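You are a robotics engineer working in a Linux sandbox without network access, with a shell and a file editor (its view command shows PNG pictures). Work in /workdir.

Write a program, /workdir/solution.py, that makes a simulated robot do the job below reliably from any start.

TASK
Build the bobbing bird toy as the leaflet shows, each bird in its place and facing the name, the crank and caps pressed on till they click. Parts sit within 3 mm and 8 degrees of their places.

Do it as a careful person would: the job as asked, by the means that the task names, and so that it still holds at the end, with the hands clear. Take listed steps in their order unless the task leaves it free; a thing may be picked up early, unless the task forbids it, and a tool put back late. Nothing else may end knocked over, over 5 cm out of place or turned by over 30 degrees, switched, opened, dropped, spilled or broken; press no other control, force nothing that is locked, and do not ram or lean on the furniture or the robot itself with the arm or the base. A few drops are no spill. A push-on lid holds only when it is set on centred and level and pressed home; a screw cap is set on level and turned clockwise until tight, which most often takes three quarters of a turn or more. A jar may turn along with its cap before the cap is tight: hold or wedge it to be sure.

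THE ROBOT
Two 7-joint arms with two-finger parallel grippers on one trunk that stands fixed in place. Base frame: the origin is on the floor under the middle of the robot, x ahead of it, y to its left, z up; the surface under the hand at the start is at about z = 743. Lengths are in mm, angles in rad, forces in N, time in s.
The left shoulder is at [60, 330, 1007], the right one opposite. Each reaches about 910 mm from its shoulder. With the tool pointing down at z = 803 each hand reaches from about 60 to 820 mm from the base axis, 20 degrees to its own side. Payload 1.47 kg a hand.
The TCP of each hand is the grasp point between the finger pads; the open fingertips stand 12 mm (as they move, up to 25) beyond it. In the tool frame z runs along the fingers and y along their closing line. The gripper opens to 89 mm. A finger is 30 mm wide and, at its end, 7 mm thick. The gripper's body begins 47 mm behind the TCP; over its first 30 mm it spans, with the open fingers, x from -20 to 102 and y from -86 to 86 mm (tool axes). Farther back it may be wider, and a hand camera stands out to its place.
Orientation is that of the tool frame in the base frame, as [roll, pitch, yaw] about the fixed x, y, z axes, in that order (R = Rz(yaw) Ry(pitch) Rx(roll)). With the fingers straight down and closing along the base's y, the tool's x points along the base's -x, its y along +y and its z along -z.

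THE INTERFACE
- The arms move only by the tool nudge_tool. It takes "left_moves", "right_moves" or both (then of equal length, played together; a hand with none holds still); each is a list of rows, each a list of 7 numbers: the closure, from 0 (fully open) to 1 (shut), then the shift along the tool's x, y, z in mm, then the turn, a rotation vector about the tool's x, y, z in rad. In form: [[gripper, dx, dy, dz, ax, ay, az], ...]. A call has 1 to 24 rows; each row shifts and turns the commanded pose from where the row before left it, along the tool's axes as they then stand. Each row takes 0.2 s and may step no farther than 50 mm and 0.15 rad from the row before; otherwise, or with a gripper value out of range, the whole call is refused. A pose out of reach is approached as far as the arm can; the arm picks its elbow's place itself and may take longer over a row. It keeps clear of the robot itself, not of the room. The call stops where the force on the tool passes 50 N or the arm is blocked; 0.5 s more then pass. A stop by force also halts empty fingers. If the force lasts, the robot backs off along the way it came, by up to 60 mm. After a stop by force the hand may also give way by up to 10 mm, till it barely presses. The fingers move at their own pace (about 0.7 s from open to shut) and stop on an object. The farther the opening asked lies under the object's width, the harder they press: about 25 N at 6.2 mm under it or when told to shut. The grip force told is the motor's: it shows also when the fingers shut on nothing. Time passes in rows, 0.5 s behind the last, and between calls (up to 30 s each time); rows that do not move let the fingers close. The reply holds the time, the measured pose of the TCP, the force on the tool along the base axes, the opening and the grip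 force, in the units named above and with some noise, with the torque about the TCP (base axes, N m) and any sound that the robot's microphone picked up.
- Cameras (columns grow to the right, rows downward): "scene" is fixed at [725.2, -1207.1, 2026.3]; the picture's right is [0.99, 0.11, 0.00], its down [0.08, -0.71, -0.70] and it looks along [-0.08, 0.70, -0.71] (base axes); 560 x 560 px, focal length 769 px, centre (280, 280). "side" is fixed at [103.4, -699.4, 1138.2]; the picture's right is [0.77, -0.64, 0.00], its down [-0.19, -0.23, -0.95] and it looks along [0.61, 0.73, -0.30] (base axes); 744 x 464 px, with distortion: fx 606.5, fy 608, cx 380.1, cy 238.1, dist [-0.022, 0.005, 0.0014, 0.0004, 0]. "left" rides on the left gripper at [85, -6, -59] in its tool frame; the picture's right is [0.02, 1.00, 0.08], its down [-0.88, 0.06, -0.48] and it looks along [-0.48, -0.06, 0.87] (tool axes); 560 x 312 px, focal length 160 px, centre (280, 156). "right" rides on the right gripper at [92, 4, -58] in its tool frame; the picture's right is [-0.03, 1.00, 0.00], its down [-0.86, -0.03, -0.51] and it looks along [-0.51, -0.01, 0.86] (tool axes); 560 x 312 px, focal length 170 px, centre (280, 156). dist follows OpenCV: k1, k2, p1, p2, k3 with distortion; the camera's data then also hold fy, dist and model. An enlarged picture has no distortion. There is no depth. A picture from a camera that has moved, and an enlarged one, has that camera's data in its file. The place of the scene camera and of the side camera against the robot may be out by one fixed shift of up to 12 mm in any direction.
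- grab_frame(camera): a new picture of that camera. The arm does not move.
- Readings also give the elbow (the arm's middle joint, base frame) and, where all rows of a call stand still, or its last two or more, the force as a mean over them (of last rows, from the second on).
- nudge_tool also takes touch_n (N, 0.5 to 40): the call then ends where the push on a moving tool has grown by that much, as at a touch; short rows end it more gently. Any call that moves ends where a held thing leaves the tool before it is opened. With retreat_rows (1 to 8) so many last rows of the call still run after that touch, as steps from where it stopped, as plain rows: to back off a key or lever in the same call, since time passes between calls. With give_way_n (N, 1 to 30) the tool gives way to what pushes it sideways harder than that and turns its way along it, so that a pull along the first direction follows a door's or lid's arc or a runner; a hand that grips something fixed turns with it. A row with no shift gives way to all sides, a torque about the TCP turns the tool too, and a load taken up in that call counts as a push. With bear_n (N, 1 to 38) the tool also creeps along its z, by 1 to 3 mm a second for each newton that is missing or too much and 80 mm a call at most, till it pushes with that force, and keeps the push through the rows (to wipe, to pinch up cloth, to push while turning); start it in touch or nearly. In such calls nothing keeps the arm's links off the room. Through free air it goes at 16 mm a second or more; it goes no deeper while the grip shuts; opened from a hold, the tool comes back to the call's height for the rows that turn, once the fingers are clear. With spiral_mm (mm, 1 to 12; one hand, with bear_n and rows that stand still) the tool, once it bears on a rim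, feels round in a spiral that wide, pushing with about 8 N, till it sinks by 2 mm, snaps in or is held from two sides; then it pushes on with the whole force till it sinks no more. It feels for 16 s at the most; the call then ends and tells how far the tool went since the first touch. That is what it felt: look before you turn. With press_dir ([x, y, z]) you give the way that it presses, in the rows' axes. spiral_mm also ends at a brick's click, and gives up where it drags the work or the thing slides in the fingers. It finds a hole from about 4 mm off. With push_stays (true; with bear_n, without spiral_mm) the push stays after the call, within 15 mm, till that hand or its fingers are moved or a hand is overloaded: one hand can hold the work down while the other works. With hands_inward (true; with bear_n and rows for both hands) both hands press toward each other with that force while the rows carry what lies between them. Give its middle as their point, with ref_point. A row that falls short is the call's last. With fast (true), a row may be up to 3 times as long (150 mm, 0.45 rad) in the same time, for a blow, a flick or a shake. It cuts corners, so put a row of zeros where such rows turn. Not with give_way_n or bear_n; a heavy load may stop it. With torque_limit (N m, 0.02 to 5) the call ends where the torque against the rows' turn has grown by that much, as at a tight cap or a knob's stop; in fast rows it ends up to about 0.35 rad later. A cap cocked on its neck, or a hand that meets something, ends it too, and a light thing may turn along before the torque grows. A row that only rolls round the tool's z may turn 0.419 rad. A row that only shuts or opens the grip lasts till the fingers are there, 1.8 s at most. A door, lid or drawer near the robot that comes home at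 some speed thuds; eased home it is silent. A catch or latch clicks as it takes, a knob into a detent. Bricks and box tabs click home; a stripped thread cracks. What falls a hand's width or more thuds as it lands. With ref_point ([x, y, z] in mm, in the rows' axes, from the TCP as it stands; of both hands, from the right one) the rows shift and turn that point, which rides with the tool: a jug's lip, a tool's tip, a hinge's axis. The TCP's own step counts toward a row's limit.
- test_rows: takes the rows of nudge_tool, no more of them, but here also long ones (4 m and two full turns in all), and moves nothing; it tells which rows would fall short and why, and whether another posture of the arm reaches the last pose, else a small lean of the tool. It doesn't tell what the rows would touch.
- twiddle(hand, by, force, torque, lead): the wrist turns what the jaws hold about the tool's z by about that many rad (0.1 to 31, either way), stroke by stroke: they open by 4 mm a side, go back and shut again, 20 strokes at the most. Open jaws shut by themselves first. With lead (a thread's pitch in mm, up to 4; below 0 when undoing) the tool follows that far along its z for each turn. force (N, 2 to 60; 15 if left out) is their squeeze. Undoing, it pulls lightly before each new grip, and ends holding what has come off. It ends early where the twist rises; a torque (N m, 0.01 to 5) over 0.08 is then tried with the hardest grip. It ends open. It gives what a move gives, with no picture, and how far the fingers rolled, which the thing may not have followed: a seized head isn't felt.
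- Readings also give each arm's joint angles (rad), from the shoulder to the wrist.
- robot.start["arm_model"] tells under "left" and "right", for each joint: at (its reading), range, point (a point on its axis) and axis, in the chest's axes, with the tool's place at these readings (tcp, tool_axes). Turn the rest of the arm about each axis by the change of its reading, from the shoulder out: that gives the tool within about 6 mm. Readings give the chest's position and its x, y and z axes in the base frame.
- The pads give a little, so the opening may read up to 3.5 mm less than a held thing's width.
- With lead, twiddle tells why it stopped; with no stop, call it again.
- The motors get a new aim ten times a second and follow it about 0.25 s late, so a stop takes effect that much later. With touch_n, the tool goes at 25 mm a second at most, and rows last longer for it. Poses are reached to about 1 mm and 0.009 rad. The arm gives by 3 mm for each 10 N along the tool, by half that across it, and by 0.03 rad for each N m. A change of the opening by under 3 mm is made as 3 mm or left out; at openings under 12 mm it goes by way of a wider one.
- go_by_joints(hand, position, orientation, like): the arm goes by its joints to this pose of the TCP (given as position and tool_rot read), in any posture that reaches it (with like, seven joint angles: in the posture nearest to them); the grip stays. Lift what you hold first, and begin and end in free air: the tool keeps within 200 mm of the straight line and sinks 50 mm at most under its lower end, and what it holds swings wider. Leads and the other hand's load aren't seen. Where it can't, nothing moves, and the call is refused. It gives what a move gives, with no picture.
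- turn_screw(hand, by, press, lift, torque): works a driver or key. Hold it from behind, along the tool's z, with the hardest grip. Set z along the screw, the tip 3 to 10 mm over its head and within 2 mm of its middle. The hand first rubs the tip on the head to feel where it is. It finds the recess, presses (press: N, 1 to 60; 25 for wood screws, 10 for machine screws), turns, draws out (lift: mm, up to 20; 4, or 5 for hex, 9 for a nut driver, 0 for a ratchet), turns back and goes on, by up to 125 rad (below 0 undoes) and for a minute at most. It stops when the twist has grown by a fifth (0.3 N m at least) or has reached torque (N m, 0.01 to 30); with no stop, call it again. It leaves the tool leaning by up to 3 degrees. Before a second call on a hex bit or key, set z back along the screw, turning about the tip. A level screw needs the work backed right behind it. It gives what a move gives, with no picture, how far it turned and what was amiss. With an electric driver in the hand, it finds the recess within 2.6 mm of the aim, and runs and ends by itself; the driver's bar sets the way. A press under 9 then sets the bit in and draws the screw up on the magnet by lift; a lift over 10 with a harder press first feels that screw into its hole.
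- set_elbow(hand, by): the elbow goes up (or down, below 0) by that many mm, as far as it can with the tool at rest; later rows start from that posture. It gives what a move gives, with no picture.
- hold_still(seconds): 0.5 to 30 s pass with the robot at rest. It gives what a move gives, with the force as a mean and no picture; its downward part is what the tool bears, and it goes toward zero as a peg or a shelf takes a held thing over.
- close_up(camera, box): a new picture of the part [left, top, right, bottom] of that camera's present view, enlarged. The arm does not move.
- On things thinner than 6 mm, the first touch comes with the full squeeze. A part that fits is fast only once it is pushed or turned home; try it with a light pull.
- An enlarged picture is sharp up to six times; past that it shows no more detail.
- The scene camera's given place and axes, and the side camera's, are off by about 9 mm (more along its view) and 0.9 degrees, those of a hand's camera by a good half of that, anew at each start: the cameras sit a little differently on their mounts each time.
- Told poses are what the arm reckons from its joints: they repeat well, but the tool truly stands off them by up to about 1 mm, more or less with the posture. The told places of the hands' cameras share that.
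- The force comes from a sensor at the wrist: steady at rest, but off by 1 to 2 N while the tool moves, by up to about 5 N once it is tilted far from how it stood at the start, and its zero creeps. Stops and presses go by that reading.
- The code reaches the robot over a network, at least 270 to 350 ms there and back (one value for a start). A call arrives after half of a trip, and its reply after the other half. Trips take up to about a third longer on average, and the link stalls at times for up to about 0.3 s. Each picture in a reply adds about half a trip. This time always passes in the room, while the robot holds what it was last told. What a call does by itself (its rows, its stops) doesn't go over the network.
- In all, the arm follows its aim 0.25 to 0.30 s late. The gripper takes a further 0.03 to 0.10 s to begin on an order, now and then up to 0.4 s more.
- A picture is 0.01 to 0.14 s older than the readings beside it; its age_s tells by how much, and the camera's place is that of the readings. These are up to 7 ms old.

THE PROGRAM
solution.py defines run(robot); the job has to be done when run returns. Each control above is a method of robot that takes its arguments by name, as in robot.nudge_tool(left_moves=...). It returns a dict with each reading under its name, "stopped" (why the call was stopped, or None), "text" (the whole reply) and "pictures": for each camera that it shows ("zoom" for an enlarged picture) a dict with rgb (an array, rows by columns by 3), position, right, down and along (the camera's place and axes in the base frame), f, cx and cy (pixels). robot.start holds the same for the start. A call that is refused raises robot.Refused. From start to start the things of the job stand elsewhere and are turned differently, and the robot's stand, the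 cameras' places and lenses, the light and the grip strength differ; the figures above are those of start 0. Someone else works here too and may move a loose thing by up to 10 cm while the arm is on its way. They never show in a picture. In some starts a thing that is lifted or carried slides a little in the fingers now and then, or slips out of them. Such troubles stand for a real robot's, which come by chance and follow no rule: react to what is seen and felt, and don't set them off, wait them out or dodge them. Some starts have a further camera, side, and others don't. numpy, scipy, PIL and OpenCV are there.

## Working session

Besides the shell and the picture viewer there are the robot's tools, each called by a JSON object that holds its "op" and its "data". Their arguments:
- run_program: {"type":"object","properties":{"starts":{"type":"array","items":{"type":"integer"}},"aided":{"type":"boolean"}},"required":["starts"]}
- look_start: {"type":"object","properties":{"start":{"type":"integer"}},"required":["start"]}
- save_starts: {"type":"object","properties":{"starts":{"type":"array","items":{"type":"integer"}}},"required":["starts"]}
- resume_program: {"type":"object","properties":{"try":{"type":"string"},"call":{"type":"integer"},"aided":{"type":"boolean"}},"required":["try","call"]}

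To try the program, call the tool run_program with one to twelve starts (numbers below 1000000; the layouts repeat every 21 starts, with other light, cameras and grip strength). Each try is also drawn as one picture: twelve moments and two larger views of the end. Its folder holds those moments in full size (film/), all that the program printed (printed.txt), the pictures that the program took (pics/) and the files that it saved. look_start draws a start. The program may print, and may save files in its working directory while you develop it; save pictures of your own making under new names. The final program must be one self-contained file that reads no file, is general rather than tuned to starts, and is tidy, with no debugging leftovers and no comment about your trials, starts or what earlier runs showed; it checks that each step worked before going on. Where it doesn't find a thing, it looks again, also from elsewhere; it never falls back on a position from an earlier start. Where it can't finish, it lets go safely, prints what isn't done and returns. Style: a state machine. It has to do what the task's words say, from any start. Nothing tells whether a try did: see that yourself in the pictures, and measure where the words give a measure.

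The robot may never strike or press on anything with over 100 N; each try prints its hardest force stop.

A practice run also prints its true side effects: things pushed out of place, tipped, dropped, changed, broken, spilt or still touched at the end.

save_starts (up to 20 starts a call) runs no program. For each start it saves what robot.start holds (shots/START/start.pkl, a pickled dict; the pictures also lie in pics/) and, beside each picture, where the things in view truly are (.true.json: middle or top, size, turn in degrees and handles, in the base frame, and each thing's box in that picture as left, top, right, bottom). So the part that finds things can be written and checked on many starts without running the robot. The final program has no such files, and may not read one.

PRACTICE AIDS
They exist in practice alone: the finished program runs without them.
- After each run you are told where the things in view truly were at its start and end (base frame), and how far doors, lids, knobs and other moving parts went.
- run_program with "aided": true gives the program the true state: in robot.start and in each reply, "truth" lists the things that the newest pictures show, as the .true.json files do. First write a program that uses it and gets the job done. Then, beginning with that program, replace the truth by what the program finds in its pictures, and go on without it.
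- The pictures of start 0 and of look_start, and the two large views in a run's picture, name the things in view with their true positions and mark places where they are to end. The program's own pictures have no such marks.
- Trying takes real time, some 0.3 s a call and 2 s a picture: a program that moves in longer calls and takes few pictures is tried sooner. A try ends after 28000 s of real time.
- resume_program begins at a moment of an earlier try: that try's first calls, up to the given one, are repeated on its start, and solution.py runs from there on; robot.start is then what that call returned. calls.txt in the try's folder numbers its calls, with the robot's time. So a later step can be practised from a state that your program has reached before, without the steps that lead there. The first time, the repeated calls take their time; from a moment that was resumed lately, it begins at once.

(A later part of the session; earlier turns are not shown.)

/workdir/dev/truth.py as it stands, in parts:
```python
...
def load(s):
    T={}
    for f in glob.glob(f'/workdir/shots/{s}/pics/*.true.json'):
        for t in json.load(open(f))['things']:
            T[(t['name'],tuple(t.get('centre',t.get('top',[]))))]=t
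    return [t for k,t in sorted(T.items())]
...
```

```bash
cd /workdir && cat dev/arm0.py dev/collect.py dev/shapefit.py dev/mont.py dev/truth.py dev/ba.py
```

```text
UPPER_ARM, UPPER_BEND, FOREARM, FOREARM_BEND, WRIST_OFFSET, TOOL_LENGTH = 297.7, 0.1773, 351.2, 0.2225, 76.0, 247.0
def solve(shoulder, T):
    tcp, x_axis, axis = T[..., :3, 3], T[..., :3, 0], T[..., :3, 2]
    flange = tcp - TOOL_LENGTH * axis - shoulder
    hinge = unit(np.cross(Z, flange))
    for _ in range(10):
        out = unit(np.cross(axis, hinge))
        wrist = flange - WRIST_OFFSET * out
        stretch = norm(wrist)
        span = np.clip(stretch, 100, UPPER_ARM + FOREARM - 0.1)
        slope = angle_between(Z, wrist)
        q2 = slope - np.arccos((UPPER_ARM ** 2 + span ** 2 - FOREARM ** 2) / (2 * UPPER_ARM * span)) - UPPER_BEND
        dip = slope + np.arccos((FOREARM ** 2 + span ** 2 - UPPER_ARM ** 2) / (2 * FOREARM * span)) + FOREARM_BEND
        ahead = unit(wrist * [1, 1, 0]); side = np.cross(Z, ahead)
        fore = np.sin(dip)[..., None] * ahead + np.cos(dip)[..., None] * Z
        bend = np.cross(fore, axis); sign = np.where(dot(bend, side) < 0, -1, 1)
        hinge = unit(bend) * sign[..., None]
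    q5 = np.arctan2(dot(np.cross(side, hinge), fore), dot(side, hinge))
    q7 = np.arctan2(dot(np.cross(out, x_axis), axis), dot(out, x_axis))
    return np.stack([np.arctan2(ahead[..., 1], ahead[..., 0]), q2, 0 * q2, dip - q2, q5, sign * angle_between(fore, axis), q7], -1), stretch

def posture(shoulder, tcp, axis):
    flange = tcp - TOOL_LENGTH * axis
    side = unit(np.cross(Z, flange - shoulder))
    out = unit(np.cross(axis, side))
    wrist = flange - WRIST_OFFSET * out
    return norm(wrist - shoulder), out

class Arm:
    def __init__(s, robot, side):
        s.robot, s.side = robot, side
        s.shoulder = np.array(robot.start['chest position']) + robot.start['arm_model'][side]['point'][0]
        s.take(robot.start); s.closure = 0.0
        s.mount = inv(s.pose) @ campose(robot.start['pictures'][side])
        s.signs = np.array([1,1,1,1,1,1,1] if side=='right' else [-1,1,-1,1,-1,1,-1])
    def take(s, r):
        s.r = r
        s.pose = shift(*r[s.side + '_position']); s.pose[:3, :3] = Rotation.from_euler('xyz', r[s.side + '_tool_rot']).as_matrix()
        s.q = np.array(r[s.side + '_joint angles'])
    def twist(s, T): return solve(s.shoulder, T)[0][..., 6]
    def make(s, p, z, tw):
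        L, out = posture(s.shoulder, p, z)
        tw = np.asarray(tw)[..., None]
        return frames(p, np.cos(tw) * out + np.sin(tw) * np.cross(z, out), z)
    def go(s, T, still=1):
        q, L = solve(s.shoulder, T); q = q * s.signs
        t0 = s.robot.hold_still(seconds=0.5)['time_s']; dq = abs(q - s.q).round(1)
        try:
            s.take(s.robot.go_by_joints(hand=s.side, position=T[:3, 3].tolist(), orientation=Rotation.from_matrix(T[:3, :3]).as_euler('xyz').tolist(), like=q.tolist()))
        except s.robot.Refused as e:
            print('refused', e)
        E = inv(T) @ s.pose
        print(s.side, 'dt %.1f' % (s.r['time_s'] - t0), dq, 'err', E[:3, 3].round(1), (1000*rotvec(E)).round(), (100*(s.q - q)).round(), 'L%d' % L, s.r['stopped'])
    def grip(s, g):
        s.take(s.robot.nudge_tool(**{s.side + '_moves': [[g, 0, 0, 0, 0, 0, 0]] * 2}))
def campose(c):
    T = np.eye(4); T[:3, :3] = Rotation.from_matrix(np.array([c['right'], c['down'], c['along']]).T).as_matrix(); T[:3, 3] = c['position']; return T

import pickle
def run(robot):
    np.set_printoptions(suppress=True, linewidth=200)
    things = robot.start['truth']
    if isinstance(things, dict): print(things.keys()); things = things.get('things', things)
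    arms = {h: Arm(robot, h) for h in ('left', 'right')}
    rng = np.random.default_rng(0)
    data = []
    def shot(a, tag, box=None):
        r = robot.grab_frame(camera=a.side) if box is None else robot.close_up(camera=a.side, box=[float(b) for b in box])
        c = list(r['pictures'].values())[0]
        data.append(dict(tag=tag, side=a.side, pic=c, tool=a.pose.copy(), q=a.q.copy(), wide=box is None, gap=a.r[a.side+'_finger_gap']))
        return c
    def view(a, tag, P, rad, dist, az, el, zmin):
        f = robot.start['pictures'][a.side]['f']
        N = 6000
        d = np.array([np.cos(el) * np.cos(az), np.cos(el) * np.sin(az), np.sin(el)])
        C = P + dist * d
        z = unit(np.c_[rng.uniform(-.6, .6, (N, 2)), -np.ones(N)])
        T = a.make(np.tile(C, (N, 1)), z, rng.uniform(-2.9, 2.9, N))
        T[:, :3, 3] = C - T[:, :3, :3] @ a.mount[:3, 3]
        pc = (inv(T @ a.mount) @ np.r_[P, 1])[:, :3]
        u, v = pc[:, 0] / pc[:, 2], pc[:, 1] / pc[:, 2]; r = rad / pc[:, 2]
        q, L = solve(a.shoulder, T); tw = q[:, 6]
        ok = (pc[:, 2] > 0) & (abs(u) + r < 1.3) & (v - r * .8 > -150 / f) & (v + r * .8 < 0.22) & (L < 635) & (q[:, 5] > .35) & (abs(tw) < 2.9) & (T[:, 2, 3] > zmin) & (T[:, 0, 3] < 840) & (C[0] < 860)
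        if not ok.any(): print('no view', tag, az, el); return
        cost = angle_between(z, -Z) + 0.1 * abs(tw - a.twist(a.pose)) + .5 * abs(u) + 1e3 * ~ok
        k = cost.argmin(); a.go(T[k], 2)
        shot(a, tag)
        h = max(r[k] * f * np.sqrt(1 + v[k] ** 2), 26)
        cu, cv = 280 + f * u[k], 156 + f * v[k]
        shot(a, tag, [max(cu - h, 0), max(cv - h, 0), min(cu + h, 560), min(cv + h, 312)])
    def find(n): return [np.array(t['centre']) for t in things if t['name'] == n]
    L, R = arms['left'], arms['right']
    park = {a: a.make(np.array([400, 310 * s, 1020.]), -Z, 0.0) for a, s in ((L, 1), (R, -1))}
    L.go(L.make(park[L][:3, 3], -Z, L.twist(L.pose)))
    rad = np.radians
    F = find('toy frame')[0]
    for az, el in ((170, 55), (130, 50), (90, 60), (30, 70), (0, 60), (-50, 55), (-90, 45), (-130, 45), (-170, 35), (0, 90)):
        view(R, 'frame', F, 110, 270, rad(az), rad(el), 900)
    S = find('camshaft')[0]
    for az, el in ((180, 60), (0, 90), (0, 65), (-90, 45), (-140, 45)):
        view(R, 'shaft', S, 85, 220, rad(az), rad(el), 890)
    K = find('crank disc')[0]
    for az, el in ((0, 90), (0, 40), (80, 50), (140, 40), (180, 35), (-90, 35), (-40, 40)):
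        view(R, 'crank', K, 28, 160, rad(az), rad(el), 835)
    B = sorted(find('whittled bird'), key=lambda p: p[0])[0]
    for az, el in ((0, 90), (-15, 40), (30, 45), (75, 40), (120, 35), (165, 30), (-150, 30), (-105, 30), (-60, 40)):
        view(R, 'bird', B, 40, 160, rad(az), rad(el), 840)
    R.go(R.make(np.array([450, -250, 950.]), -Z, 0.0))
    for tw in (0.0, 1.57, -1.57, -0.6):
        R.go(R.make(np.array([480, -250, 900.]), -Z, tw))
        for g in (0, 0.5, 0.85, 1):
            R.grip(g)
            shot(R, 'fingers', [160, 150, 400, 280])
            if g in (0, 0.85):
              for cam in ('scene', 'side'):
                c = robot.start['pictures'][cam]; d = R.pose[:3, 3] + [0, 0, 70] - c['position']; w = 160 * c['f'] / (d @ c['along'])
                u, v = c['cx'] + c['f'] * (d @ c['right']) / (d @ c['along']), c['cy'] + c['f'] * (d @ c['down']) / (d @ c['along'])
                H, W = c['rgb'].shape[:2]
                r = robot.close_up(camera=cam, box=[max(u - w, 0), max(v - w, 0), min(u + w, W), min(v + w, H)])
                data.append(dict(tag='gripper', side=cam, pic=r['pictures']['zoom'], tool=R.pose.copy(), wide=False, gap=R.r['right_finger_gap']))
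    R.grip(0); R.go(park[R])
    for az, el in ((-170, 55), (-130, 50), (-90, 60), (-30, 70), (0, 60), (50, 55), (90, 45), (130, 45), (170, 35), (0, 90)):
        view(L, 'frame', F, 110, 270, rad(az), rad(el), 900)
    D = find('guide deck')[0]
    for az, el in ((0, 90), (0, 55), (70, 45), (160, 45), (-110, 50)):
        view(L, 'deck', D, 85, 220, rad(az), rad(el), 890)
    for P in find('push rod')[:2]:
        for az, el in ((0, 90), (90, 45), (170, 40), (-130, 50)):
            view(L, 'rod', P, 38, 160, rad(az), rad(el), 860)
    for P in find('acorn cap')[:1]:
        for az, el in ((0, 90), (90, 45), (170, 35)):
            view(L, 'cap', P, 20, 160, rad(az), rad(el), 850)
    pickle.dump(dict(data=data, things=things, start=robot.start), open('data.pkl', 'wb'))
import sys,pickle,time
sys.path.insert(0,'/workdir/dev')
from mont import mont
for f in ('src/a_geom.py','src/b_shape.py','src/d_vision.py'): exec(open('/workdir/'+f).read())
np.set_printoptions(suppress=True,precision=2,linewidth=200)
def draw(pic,items,k=2,crop=True,size=None):
    im=cv2.resize((np.clip(pic.rgb[:,:,::-1]**0.8,0,1)*255).astype(np.uint8),None,fx=k,fy=k,interpolation=cv2.INTER_CUBIC); allp=[]
    for shape,pose in items:
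        o=Outline(pic,shape,pose); P=(o.pixels+.5)*k-.5; allp.append(P)
        for p in P: cv2.circle(im,(int(p[0]*16),int(p[1]*16)),12,(255,255,0),-1,cv2.LINE_AA,4)
    P=np.vstack(allp)
    if crop and len(P):
        a=np.maximum(P.min(0)-25,0).astype(int); b=(P.max(0)+25).astype(int); im=im[a[1]:b[1],a[0]:b[0]]
    if size:
        f=min(size[0]/im.shape[1],size[1]/im.shape[0]); im=cv2.resize(im,None,fx=f,fy=f,interpolation=cv2.INTER_AREA)
    return im
def mot(v,c): return shift(*v[:3])@turn(np.array(v[3:])/100,c)
def shapefit(build,par,fixed,groups,sched,step=2.0,vs=0.4,verbose=True):
    """groups: list of [pose,[pictures]]; sample points follow their edge's end corners."""
    names=[k for k in par if k not in fixed]; par=dict(par)
    for g in groups:
        for p in g[1]:
            if not hasattr(p,'off'): p.off=np.zeros(3)
    nv=sum(len(g[1]) for g in groups); n=len(names)+6*len(groups)+3*nv
    for reach in sched:
        so,ri=build(**par); shape=Shape(so,ri,step)
        def allc(so,ri): return np.vstack([s.corners for s in so]+[l for l,_ in ri])
        C=allc(so,ri); dC=np.array([(allc(*build(**{**par,k:par[k]+.01}))-C)/.01 for k in names]).reshape(len(names),len(C),3)
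        E=[];o=0
        for s in so:
            t=s.hull.simplices; E+=[np.sort(t[:,c],1)+o for c in ([0,1],[1,2],[0,2])]; o+=len(s.corners)
        for l,_ in ri: E.append(np.c_[np.arange(len(l)),np.roll(np.arange(len(l)),1)]+o); o+=len(l)
        E=np.unique(np.vstack(E),axis=0); L=norm(C[E[:,1]]-C[E[:,0]]); cnt=np.maximum(np.round(L/step),1).astype(int)
        ei=np.repeat(np.arange(len(E)),cnt); tt=np.concatenate([(np.arange(c)+.5)/c for c in cnt])
        j=cKDTree(C[E[ei,0]]*(1-tt[:,None])+C[E[ei,1]]*tt[:,None]).query(shape.points)[1]; ei=ei[j]; tt=tt[j][:,None]
        dP=dC[:,E[ei,0]]*(1-tt)+dC[:,E[ei,1]]*tt
        obs=[];v=0;prior=np.r_[np.full(len(names),2.0),np.full(6*len(groups),.05),np.full(3*nv,1/vs**2)]; x0=np.zeros(n)
        for gi,(pose,pics) in enumerate(groups):
            for p in pics:
                P=shift(*p.off)@pose; s=p.pixels_per_mm(apply(P,shape.centre)); o=Outline(p,shape,P).find_edges(max(reach*s,2))
                J=np.zeros((len(o.index),n))
                for k in range(len(names)): J[:,k]=dot(p.project(apply(P,o.points+.01*dP[k,o.index]))-o.pixels,o.across)/.01
                for k in range(6): J[:,len(names)+6*gi+k]=o.moved_by(P@mot(np.eye(6)[k]*.01,shape.centre))/.01
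                b=len(names)+6*len(groups)+3*v; v+=1; x0[b:b+3]=-p.off
                for k in range(3): J[:,b+k]=o.moved_by(shift(*np.eye(3)[k]*.01)@P)/.01
                obs.append((o,J,max(reach*s/2,.8),p,b))
        x=np.zeros(n)
        for it in range(6):
            H=np.diag(prior); g=prior*x0; tot=[]
            for o,J,sp,p,b in obs:
                r,w=o.misses(J@x,sp); tot.append((w*o.weights).sum()/max(o.weights.sum(),1)); w=w*o.weights/sp**2
                H=H+J.T@(J*w[:,None]); g=g+J.T@(w*(r+J@x))
            x=np.linalg.solve(H,g)
        for k,nm in enumerate(names): par[nm]+=x[k]
        for gi,gr in enumerate(groups): gr[0]=gr[0]@mot(x[len(names)+6*gi:][:6],shape.centre)
        for o,J,sp,p,b in obs: p.off=p.off+x[b:b+3]
    sd=np.sqrt(np.diag(np.linalg.inv(H)))
    if verbose:
        print(', '.join(f'{k}={par[k]:.2f}'+('(?)' if sd[i]>.15 else '') for i,k in enumerate(names)))
        print('support',np.array(tot))
        for g in groups: print('pose',g[0][:3,3],np.degrees(Rotation.from_matrix(g[0][:3,:3]).as_euler('xyz')))
    return par,Shape(*build(**par),step)
def loadrun(run):
    D=pickle.load(open(run+'/ba.pkl','rb'))
    def pics(tag):
        out=[]
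        for x in D['data']:
            if x['tag']==tag and not x['wide']:
                p=Picture(x['pic'],x.get('cam',camera_pose(x['pic']))); p.x=x; out.append(p)
        return out
    return D,pics
def show(groups,shape,out,cols=3,sel=None,size=(640,420),k=2):
    ims=[draw(p,[(shape,shift(*getattr(p,'off',(0,0,0)))@g[0])],k,size=size) for g in groups for p in g[1]]
    if sel: ims=[ims[i] for i in sel]
    cv2.imwrite(out,mont(ims,cols))
import sys, cv2, numpy as np
def mont(ims, cols, scale=1.0, labels=None):
    h=max(i.shape[0] for i in ims); w=max(i.shape[1] for i in ims)
    rows=(len(ims)+cols-1)//cols
    M=np.zeros((rows*h,cols*w,3),np.uint8)
    for k,i in enumerate(ims):
        if i.ndim==2: i=np.dstack([i]*3)
        i=i.copy()
        if labels: cv2.putText(i,str(labels[k]),(3,16),0,0.55,(0,255,255),1,cv2.LINE_AA)
        M[k//cols*h:k//cols*h+i.shape[0],k%cols*w:k%cols*w+i.shape[1]]=i
    if scale!=1: M=cv2.resize(M,None,fx=scale,fy=scale,interpolation=cv2.INTER_AREA if scale<1 else cv2.INTER_CUBIC)
    return M
if __name__=='__main__':
    out,cols,scale=sys.argv[1],int(sys.argv[2]),float(sys.argv[3])
    fs=sys.argv[4:]
    cv2.imwrite(out,mont([cv2.imread(f) for f in fs],cols,scale,[ '/'.join(f.split('/')[-3:]).replace('pics/','').replace('.png','') for f in fs]))
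import json,glob,numpy as np
def load(s):
    T={}
    for f in glob.glob(f'/workdir/shots/{s}/pics/*.true.json'):
        for t in json.load(open(f))['things']:
            T[(t['name'],tuple(t.get('centre',t.get('top',[]))))]=t
    return [t for k,t in sorted(T.items())]
if __name__=='__main__':
  names=set()
  for s in range(7,26):
    T=load(s)
    for t in T: names.add(t['name'])
    b=[t for t in T if 'camshaft' in t['name']][0]
    a=np.radians(b['yaw']+180); R=np.array([[np.cos(a),np.sin(a)],[-np.sin(a),np.cos(a)]])
    sc=b['size'][2]/195
    o0=np.array(b['centre'][:2])-R.T@[85.5*sc,-4]
    z0=b['centre'][2]-35*sc
    o=f"S{s} board {o0.round()} {z0:.0f} sc {sc:.3f} yaw {(b['yaw'])%360-180}"
    for t in T:
        if t is b or 'board' in t['name']: continue
        if 'size' not in t: continue
        c=R@(np.array(t['centre'][:2])-o0)
        o+=f" {t['name'].split()[-1]}({c[0]:.0f},{c[1]:.0f},{t['foot_top_z'][0]-z0:.0f}|{(t['yaw']-b['yaw'])%360-180:.0f}"+(f",T{t['tilt']})" if t['tilt'] else ")")
    print(o)
  print(names)
import sys,pickle
exec(open('/workdir/src/a_geom.py').read()); exec(open('/workdir/dev/arm0.py').read())
from scipy.sparse import lil_matrix
np.set_printoptions(suppress=True,precision=2,linewidth=200)
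run=sys.argv[1]
D=pickle.load(open(run+'/data.pkl','rb')); data=D['data']
V=[x for x in data if x['side'] in('left','right') and x['tag']!='fingers']
sift=cv2.SIFT_create(1500,contrastThreshold=0.015,enable_precise_upscale=True)
for x in V:
    c=x['pic']; g=cv2.cvtColor(c['rgb'],cv2.COLOR_RGB2GRAY)
    k,d=sift.detectAndCompute(g,None); p=np.array([a.pt for a in k]).reshape(-1,2)
    r=np.c_[(p[:,0]+.5-c['cx'])/c['f'],(p[:,1]+.5-c['cy'])/c['f'],np.ones(len(p))]
    x['r']=r; x['d']=d; x['T']=campose(c); x['sz']=np.array([a.size for a in k])
bf=cv2.BFMatcher()
def epi(Ta,Tb,ra,rb):
    a=unit(np.einsum('...ij,...j->...i',Ta[...,:3,:3],ra)); b=unit(np.einsum('...ij,...j->...i',Tb[...,:3,:3],rb)); t=Tb[...,:3,3]-Ta[...,:3,3]
    n=np.cross(a,b); s=norm(n); gap=dot(n,t)/s
    da=dot(np.cross(t,b),n)/s**2; db=dot(np.cross(t,a),n)/s**2
    return gap,da,db,s
I=[];J=[];A=[];B=[];W=[]
for i,a in enumerate(V):
    for j,b in enumerate(V[:i]):
        if len(a['r'])<5 or len(b['r'])<5 or not 20<norm(a['T'][:3,3]-b['T'][:3,3])<300: continue
        m=[p for p,q in bf.knnMatch(a['d'],b['d'],k=2) if p.distance<.72*q.distance]
        if len(m)<6: continue
        ia=np.array([p.queryIdx for p in m]); ib=np.array([p.trainIdx for p in m])
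        gap,da,db,s=epi(a['T'],b['T'],a['r'][ia],b['r'][ib])
        ok=(abs(gap)<18)&(da>100)&(db>100)&(da<600)&(db<600)&(s>.08)&(a['sz'][ia]<7)&(b['sz'][ib]<7)
        if ok.sum()<6: continue
        I+=[i]*ok.sum();J+=[j]*ok.sum();A+=list(a['r'][ia[ok]]);B+=list(b['r'][ib[ok]]);W+=list(1/np.hypot(da[ok]/a['pic']['f'],db[ok]/b['pic']['f']))
I,J,A,B,W=map(np.array,(I,J,A,B,W)); print(len(I),'matches')
T0=np.array([x['T'] for x in V]); side=np.array([x['side']=='right' for x in V]).astype(int)
F=np.array([x['pic']['f'] for x in V]); wide=np.array([x['wide'] for x in V])
def M(p):
    T=np.tile(np.eye(4),(len(p),1,1)); T[:,:3,:3]=Rotation.from_rotvec(p[:,3:]/1000).as_matrix(); T[:,:3,3]=p[:,:3]; return T
nv=len(V)//2
def poses(p):
    T=T0@M(p[:12].reshape(2,6))[side]
    if len(p)>20: T=T@M(p[20:].reshape(-1,6))[np.arange(len(V))//2]
    return T
def res(p,intr=1e3):
    T=poses(p)
    def fix(r,K):
        r=r.copy(); r[:,:2]+=p[16:18]/F[K,None]; r[:,:2]*=(1+p[12:14][side[K]]/1000+p[14:16][side[K]]/1000*dot(r[:,:2],r[:,:2]))[:,None]; return r
    e=epi(T[I],T[J],fix(A,I),fix(B,J))[0]*W/0.25
    e=np.sign(e)*np.sqrt(SC**2*np.log1p((e/SC)**2))
    return np.r_[e,p[12:20]*intr,(p[20:].reshape(-1,6)/[.5,.5,.5,1.5,1.5,1.5]).ravel()]
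p=np.zeros(20)
for SC in (20,5,1.5): p=least_squares(res,p).x
print(p[:12],np.median(abs(res(p)[:len(I)]))*.25)
q=least_squares(res,p,args=(1e-3,)).x; print(q,np.median(abs(res(q)[:len(I)]))*.25)
p=np.r_[p,np.zeros(6*nv)]
for it in range(6):
    r0=res(p); Jm=np.array([(res(p+1e-3*e)-r0)/1e-3 for e in np.eye(len(p))],np.float32).T
    p=p-np.linalg.solve((Jm.T@Jm).astype(float),Jm.T@r0)
print(p[:12],np.median(abs(res(p)[:len(I)]))*.25)
T=poses(p); T1=poses(p[:20])
for k in range(0,nv,2): 
    tcp=V[2*k]['tool'][:3,3]; E=T[2*k]@inv(T1[2*k])
    print(V[2*k]['tag'],V[2*k]['side'],apply(E,tcp)-tcp,1000*rotvec(E))
for x,t in zip(V,T):
    x['cam']=t
    for k in('r','d','sz'): del x[k]
pickle.dump(D,open(run+'/ba.pkl','wb'))
```

```bash
cd /workdir && python dev/mont.py v/a.png 2 1.3 start0/pics/000_scene.png start0/pics/000_side.png start0/pics/000_left.png start0/pics/000_right.png && sed -i 's/range(7,26)/range(0,21)/' dev/truth.py && python dev/truth.py
```

```text
S0 board [670. -71.] 743 sc 1.000 yaw -4.0 cap(-44,156,11|165) cap(69,364,-2|3,T90) disc(-70,-204,10|0,T90) deck(-148,185,11|-132) rod(48,195,11|-113) rod(48,237,11|12) rod(73,282,11|83) frame(-51,-40,11|94) bird(-39,-328,11|95) bird(71,-149,11|-45) bird(86,-211,11|92)
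S1 board [670. 145.] 731 sc 0.969 yaw 10.0 cap(4,359,-0|126) cap(-20,115,12|139) disc(-67,-199,10|0,T90) deck(-188,201,-0|-152,T5) rod(46,213,12|-84) rod(70,272,12|90) rod(65,152,12|-2) frame(-24,-35,12|-62) bird(-3,-322,12|127) bird(129,-74,12|168) bird(96,-368,-0|-35)
S2 board [618.  41.] 739 sc 1.010 yaw 2.0 cap(74,364,0|-32) cap(145,93,11|-11) disc(-70,-208,10|1,T90) deck(-113,221,11|-54) rod(48,201,11|-157) rod(70,285,11|-92) rod(71,237,11|-83) frame(-29,-3,11|-80) bird(-34,-158,11|-71) bird(12,-308,11|-179) bird(85,-256,11|51)
S3 board [663. -52.] 735 sc 1.031 yaw -6.0 cap(12,236,11|-124) cap(38,184,11|134) disc(-69,-212,10|0,T90) deck(-174,179,-1|169,T6) rod(50,240,11|-91) rod(73,192,11|-84) rod(71,290,11|90) frame(-36,26,11|-80) bird(66,-256,11|-99) bird(117,-345,11|39) bird(109,-146,11|-40)
S4 board [604. -70.] 736 sc 1.026 yaw 0.0 cap(32,39,11|-35) cap(136,256,11|104) disc(-70,-211,10|0,T90) deck(-145,65,11|80) rod(44,198,11|-164) rod(72,290,11|84) rod(73,241,11|175) frame(-54,23,11|-91) bird(-33,-264,11|58) bird(79,-162,11|115) bird(149,-277,11|-49)
S5 board [632. -75.] 740 sc 1.041 yaw -1.0 cap(13,302,11|-27) cap(152,67,11|158) disc(-73,-213,10|0,T90) deck(-154,217,11|-77) rod(54,299,11|-163) rod(75,195,11|90) rod(75,245,11|96) frame(-44,-13,11|-96) bird(24,-306,11|-41) bird(24,-189,11|55) bird(141,-240,11|-163)
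S6 board [700.  99.] 744 sc 0.995 yaw 11.0 cap(64,361,1|62) cap(71,116,12|16) disc(-65,-207,10|1,T90) deck(-180,184,1|-177,T6) rod(47,271,12|-81) rod(68,232,12|-177) rod(69,185,12|91) frame(-37,-13,12|-89) bird(-47,-276,12|176) bird(61,-173,12|-89) bird(106,-223,12|85)
S7 board [859. 117.] 740 sc 1.031 yaw -141.0 cap(-76,-319,4|-40) cap(-54,-143,16|-76) disc(351,97,14|146,T90) deck(154,-308,16|46) rod(-27,-244,16|-53) rod(-22,-198,16|-124) rod(6,-156,16|-124) frame(224,-62,16|50) bird(352,181,16|-57) bird(254,90,16|165) bird(216,196,16|33) plug(746,363,4|56,T90) plug(775,407,4|56,T90)
S8 board [647.  53.] 742 sc 1.046 yaw -5.0 cap(6,286,12|-110) cap(113,193,12|131) disc(-72,-215,11|0,T90) deck(-182,167,-0|-124,T7) rod(51,292,12|92) rod(73,195,12|3) rod(73,244,12|-175) frame(2,12,12|-96) bird(-19,-228,12|-10) bird(21,-298,12|-87) bird(104,-356,12|93)
S9 board [617. -84.] 747 sc 1.026 yaw -1.0 cap(66,326,12|124) cap(156,33,12|60) disc(-71,-211,10|0,T90) deck(-98,251,12|-92) rod(50,258,12|-30) rod(73,191,12|92) rod(74,289,12|-89) frame(-67,-12,12|-79) bird(-57,-252,12|118) bird(80,-194,12|40) bird(108,-299,12|-123)
S10 board [668. 164.] 736 sc 1.026 yaw 10.0 cap(95,343,12|-4) cap(118,184,12|-63) disc(-72,-210,10|0,T90) deck(-139,80,12|72) rod(51,240,12|-101) rod(72,289,12|-177) rod(72,192,12|-178) frame(-32,-8,12|-77) bird(16,-271,12|133) bird(50,-338,12|-1) bird(121,-177,12|45) plug(-247,-653,-0|-90,T90) plug(-248,-707,-0|-90,T90)
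S11 board [821. -47.] 741 sc 1.026 yaw -177.0 cap(155,-146,12|-8) cap(101,-381,-2|36,T90) disc(244,203,11|-180,T90) deck(301,-206,12|-143) rod(104,-296,12|4) rod(104,-247,12|-176) rod(104,-198,12|4) frame(214,64,12|-109) bird(94,157,12|56) bird(64,298,12|-32) bird(55,235,12|92) plug(418,648,-0|90,T90) plug(417,702,-0|90,T90)
S12 board [674. -78.] 750 sc 1.021 yaw 2.0 cap(24,280,12|-172) cap(149,80,12|57) disc(-70,-211,10|0,T90) deck(-139,180,12|69) rod(71,287,12|4) rod(72,239,12|4) rod(72,190,12|95) frame(-18,90,12|89) bird(-51,-315,12|-58) bird(-0,-240,12|42) bird(86,-299,12|124)
S13 board [678.   4.] 738 sc 0.995 yaw -7.0 cap(17,296,12|-34) cap(41,148,12|167) disc(-68,-205,10|0,T90) deck(-159,252,-0|12,T7) rod(47,283,12|73) rod(70,186,12|-178) rod(69,233,12|3) frame(-35,-11,12|-79) bird(-12,-321,12|91) bird(-30,-157,12|96) bird(106,-327,12|-106)
S14 board [625. -38.] 730 sc 0.990 yaw 2.0 cap(33,-7,12|153) cap(135,236,12|-11) disc(-69,-203,10|0,T90) deck(-171,71,-0|-89,T15) rod(51,264,12|-6) rod(72,232,12|178) rod(71,185,12|92) frame(-51,15,12|-104) bird(-16,-174,12|-163) bird(29,-293,12|-16) bird(98,-301,12|144)
S15 board [815. -32.] 736 sc 0.995 yaw 178.0 cap(185,-232,11|-86) cap(54,77,11|-87) disc(237,196,10|-180,T90) deck(321,-203,11|37) rod(126,-288,11|25) rod(100,-194,11|-86) rod(81,-221,11|6) frame(219,-20,11|91) bird(86,235,11|-55) bird(67,176,11|95) bird(32,325,11|-98)
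S16 board [643.  39.] 731 sc 1.046 yaw -4.0 cap(-51,273,12|-166) cap(154,106,12|2) disc(-73,-214,10|0,T90) deck(-168,178,-0|-10,T7) rod(75,194,12|-87) rod(75,245,12|-6) rod(75,295,12|-175) frame(-27,10,12|-86) bird(17,-318,12|-78) bird(55,-139,12|53) bird(77,-222,12|-154)
S17 board [809. -54.] 742 sc 0.995 yaw 178.0 cap(136,-169,12|-103) cap(33,-344,12|-133) disc(237,196,10|-180,T90) deck(297,-254,12|-100) rod(125,-294,12|-76) rod(100,-194,12|90) rod(100,-241,12|-84) frame(233,54,12|-120) bird(153,264,12|163) bird(51,320,12|-45) bird(25,176,12|71)
S18 board [644. -31.] 744 sc 0.990 yaw 4.0 cap(-46,-124,11|-137) cap(95,326,11|147) disc(-67,-221,10|-11,T90) deck(-200,207,-0|-153,T5) rod(49,281,11|177) rod(71,233,11|95) rod(71,185,11|2) frame(-58,12,11|-94) bird(23,-240,11|89) bird(113,-209,11|-7) bird(114,-313,11|85)
S19 board [791. -36.] 731 sc 0.979 yaw -180.0 cap(60,-307,11|42) cap(38,-169,11|44) disc(233,195,9|-179,T90) deck(302,-198,11|-98) rod(100,-237,11|-90) rod(100,-284,11|2) rod(99,-190,11|92) frame(227,-10,11|73) bird(184,274,11|-51) bird(42,246,11|-44) bird(32,139,11|107)
S20 board [608.  41.] 743 sc 0.969 yaw 0.0 cap(96,320,11|-114) cap(105,102,11|19) disc(-66,-200,9|1,T90) deck(-180,22,-1|-106,T8) rod(40,188,11|-176) rod(67,227,11|174) rod(67,273,11|178) frame(-54,109,11|108) bird(-29,-287,11|139) bird(-18,-155,11|-4) bird(143,-285,11|-40)
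{'push rod', 'duster', 'bobbing bird toy project board', 'toy frame', 'yellow lead', 'crank disc', 'yellow plug', 'whittled bird', 'acorn cap', 'guide deck', 'camshaft'}
```

View /workdir/v/a.png

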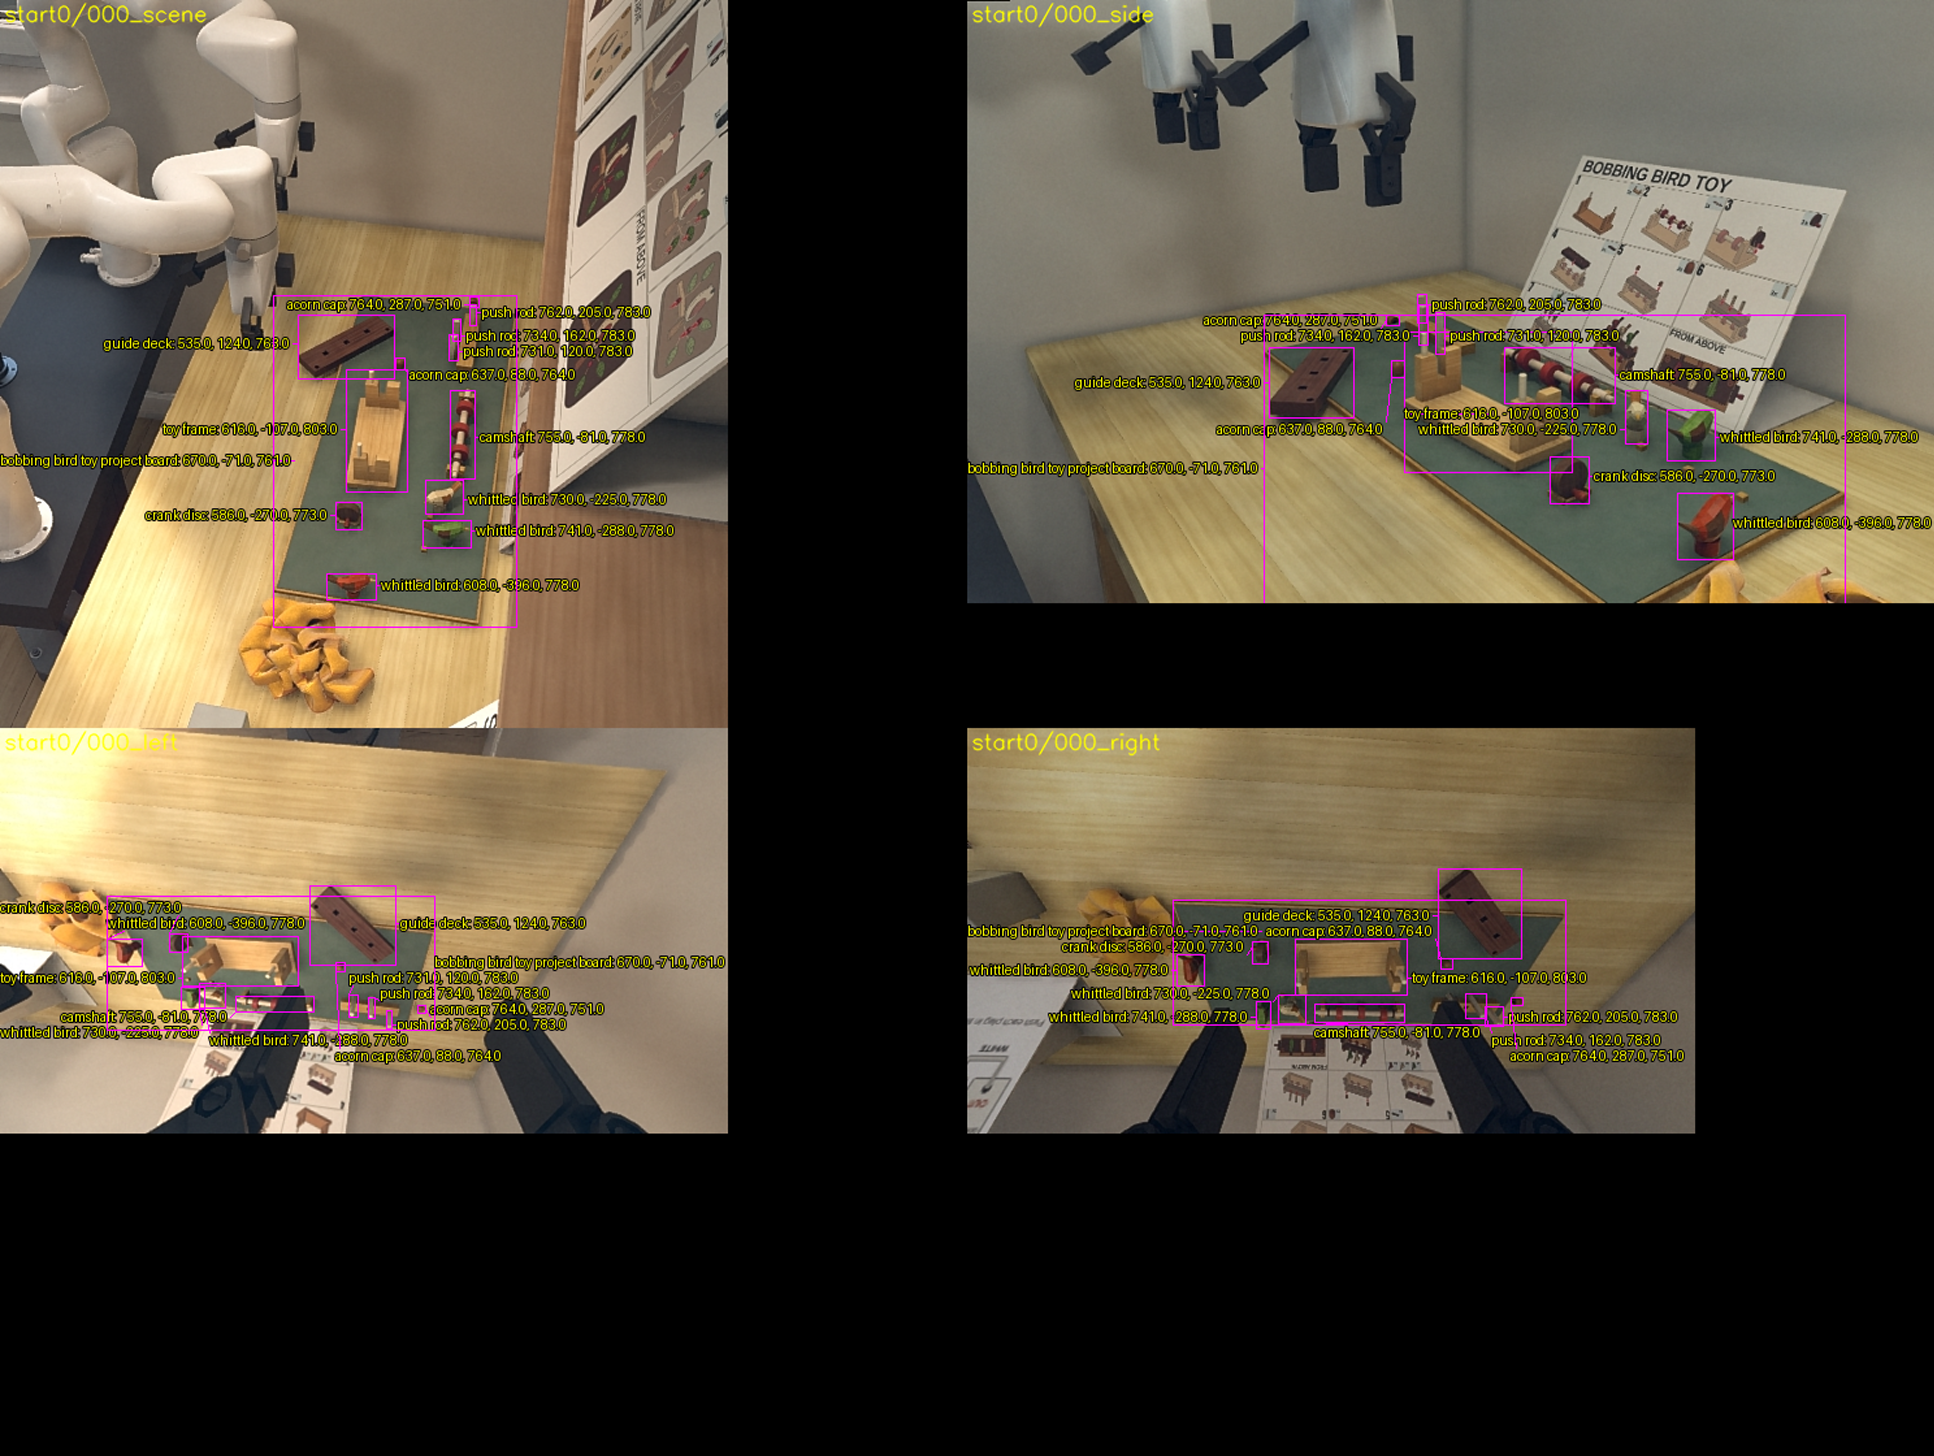

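```bash
cd /workdir && df -h . | tail -1 && du -sh runs/* shots && ls runs/006_start4/pics | head -8 && cat runs/006_start4/pics/$(ls runs/006_start4/pics | grep zoom | grep json | head -1) && head -c 900 runs/006_start4/calls.txt && python -c "
import pickle
s=pickle.load(open('shots/0/start.pkl','rb'))
print(s.keys()); print({k:v for k,v in s['pictures']['left'].items() if k!='rgb'})
D=pickle.load(open('runs/006_start4/ba.pkl','rb'))
for x in D['data'][:12]: print(x['pic']['rgb'].shape,x['pic']['f'],x['pic']['cx'],x['pic']['cy'],x['pic']['rgb'].mean())
print(D['things'][:3])
"
```

```text
/dev/vda        252G  1.9G   80G   3% /
12M	runs/003_start3
6.9M	runs/004_start3
111M	runs/005_start21
205M	runs/006_start4
174M	shots
000_left.json
000_left.png
000_right.json
000_right.png
000_scene.json
000_scene.png
000_side.json
000_side.png
{"position": [397.1, -20.2, 1018.6], "right": [-0.0956, 0.9911, -0.0918], "down": [0.7569, 0.1322, 0.6399], "along": [0.6465, -0.0083, -0.7629], "f": 377.1, "cx": 311.5, "cy": 197.3, "age_s": 0.028}1 1.2 s hold_still
2 3.3 s go_by_joints
3 4.7 s hold_still
4 7.4 s go_by_joints
5 7.8 s grab_frame
6 8.3 s close_up
7 9.9 s hold_still
8 11.8 s go_by_joints
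9 12.2 s grab_frame
10 12.8 s close_up
11 14.4 s hold_still
12 17.8 s go_by_joints
13 18.1 s grab_frame
14 18.7 s close_up
15 20.3 s hold_still
16 22.7 s go_by_joints
17 23.1 s grab_frame
18 23.6 s close_up
19 25.2 s hold_still
20 27.1 s go_by_joints
21 27.4 s grab_frame
22 28.0 s close_up
23 29.6 s hold_still
24 31.3 s go_by_joints
25 31.7 s grab_frame
26 32.2 s close_up
27 33.9 s hold_still
28 35.8 s go_by_joints
29 36.2 s grab_frame
30 36.7 s close_up
31 38.3 s hold_still
32 41.3 s go_by_joints
33 41.7 s grab_frame
34 42.3 s close_up
35 43.9 s hold_still
36 45.6 s go_by_joints
37 46.0 s grab_frame
38 46.6 s close_up
39 48.2 s hold_still
40 50.8 s go_by_joints
41 51.2 s grab_frame
42 51.9 s close_up
43 53.5 s hold_still
44 55.2 s gdict_keys(['stopped', 'text', 'time_s', 'left_position', 'left_tool_rot', 'left_ft_force', 'left_ft_torque', 'left_finger_gap', 'left_grasp_force', 'left_joint angles', 'left_elbow', 'right_position', 'right_tool_rot', 'right_ft_force', 'right_ft_torque', 'right_finger_gap', 'right_grasp_force', 'right_joint angles', 'right_elbow', 'chest position', 'chest axes', 'pictures', 'arm_model'])
{'position': array([ 339.4,  176.5, 1124. ]), 'right': array([-0.0179,  0.9965, -0.0825]), 'down': array([0.8779, 0.0552, 0.4757]), 'along': array([ 0.4786, -0.0639, -0.8757]), 'f': 160.2, 'cx': 280.0, 'cy': 156.0, 'age_s': 0.052}
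(312, 560, 3) 173.5 280.0 156.0 95.78927045177045
(312, 560, 3) 377.1 311.5 197.3 80.58448374542125
(312, 560, 3) 173.5 280.0 156.0 93.44664224664224
(312, 560, 3) 314.3 477.1 217.1 85.48592605311356
(312, 560, 3) 173.5 280.0 156.0 93.14615003052504
(312, 560, 3) 375.0 318.8 204.2 98.52974282661782
(312, 560, 3) 173.5 280.0 156.0 87.61450892857142
(312, 560, 3) 358.6 286.2 249.2 88.25613743894993
(312, 560, 3) 173.5 280.0 156.0 84.14106188949938
(312, 560, 3) 377.3 276.0 201.8 85.3763202075702
(312, 560, 3) 173.5 280.0 156.0 84.8198469932845
(312, 560, 3) 374.2 326.0 203.3 95.34329212454213
[{'name': 'toy frame', 'centre': [550.0, -47.0, 797.0], 'size': [196.0, 84.0, 99.0], 'yaw': -91.0, 'tilt': 0, 'foot_top_z': [747.0, 847.0]}, {'name': 'camshaft', 'centre': [692.0, -74.0, 772.0], 'size': [36.0, 36.0, 200.0], 'yaw': -180.0, 'tilt': 90, 'foot_top_z': [754.0, 790.0]}, {'name': 'guide deck', 'centre': [459.0, -5.0, 756.0], 'size': [187.0, 55.0, 18.0], 'yaw': 80.0, 'tilt': 0, 'foot_top_z': [747.0, 765.0]}]
```

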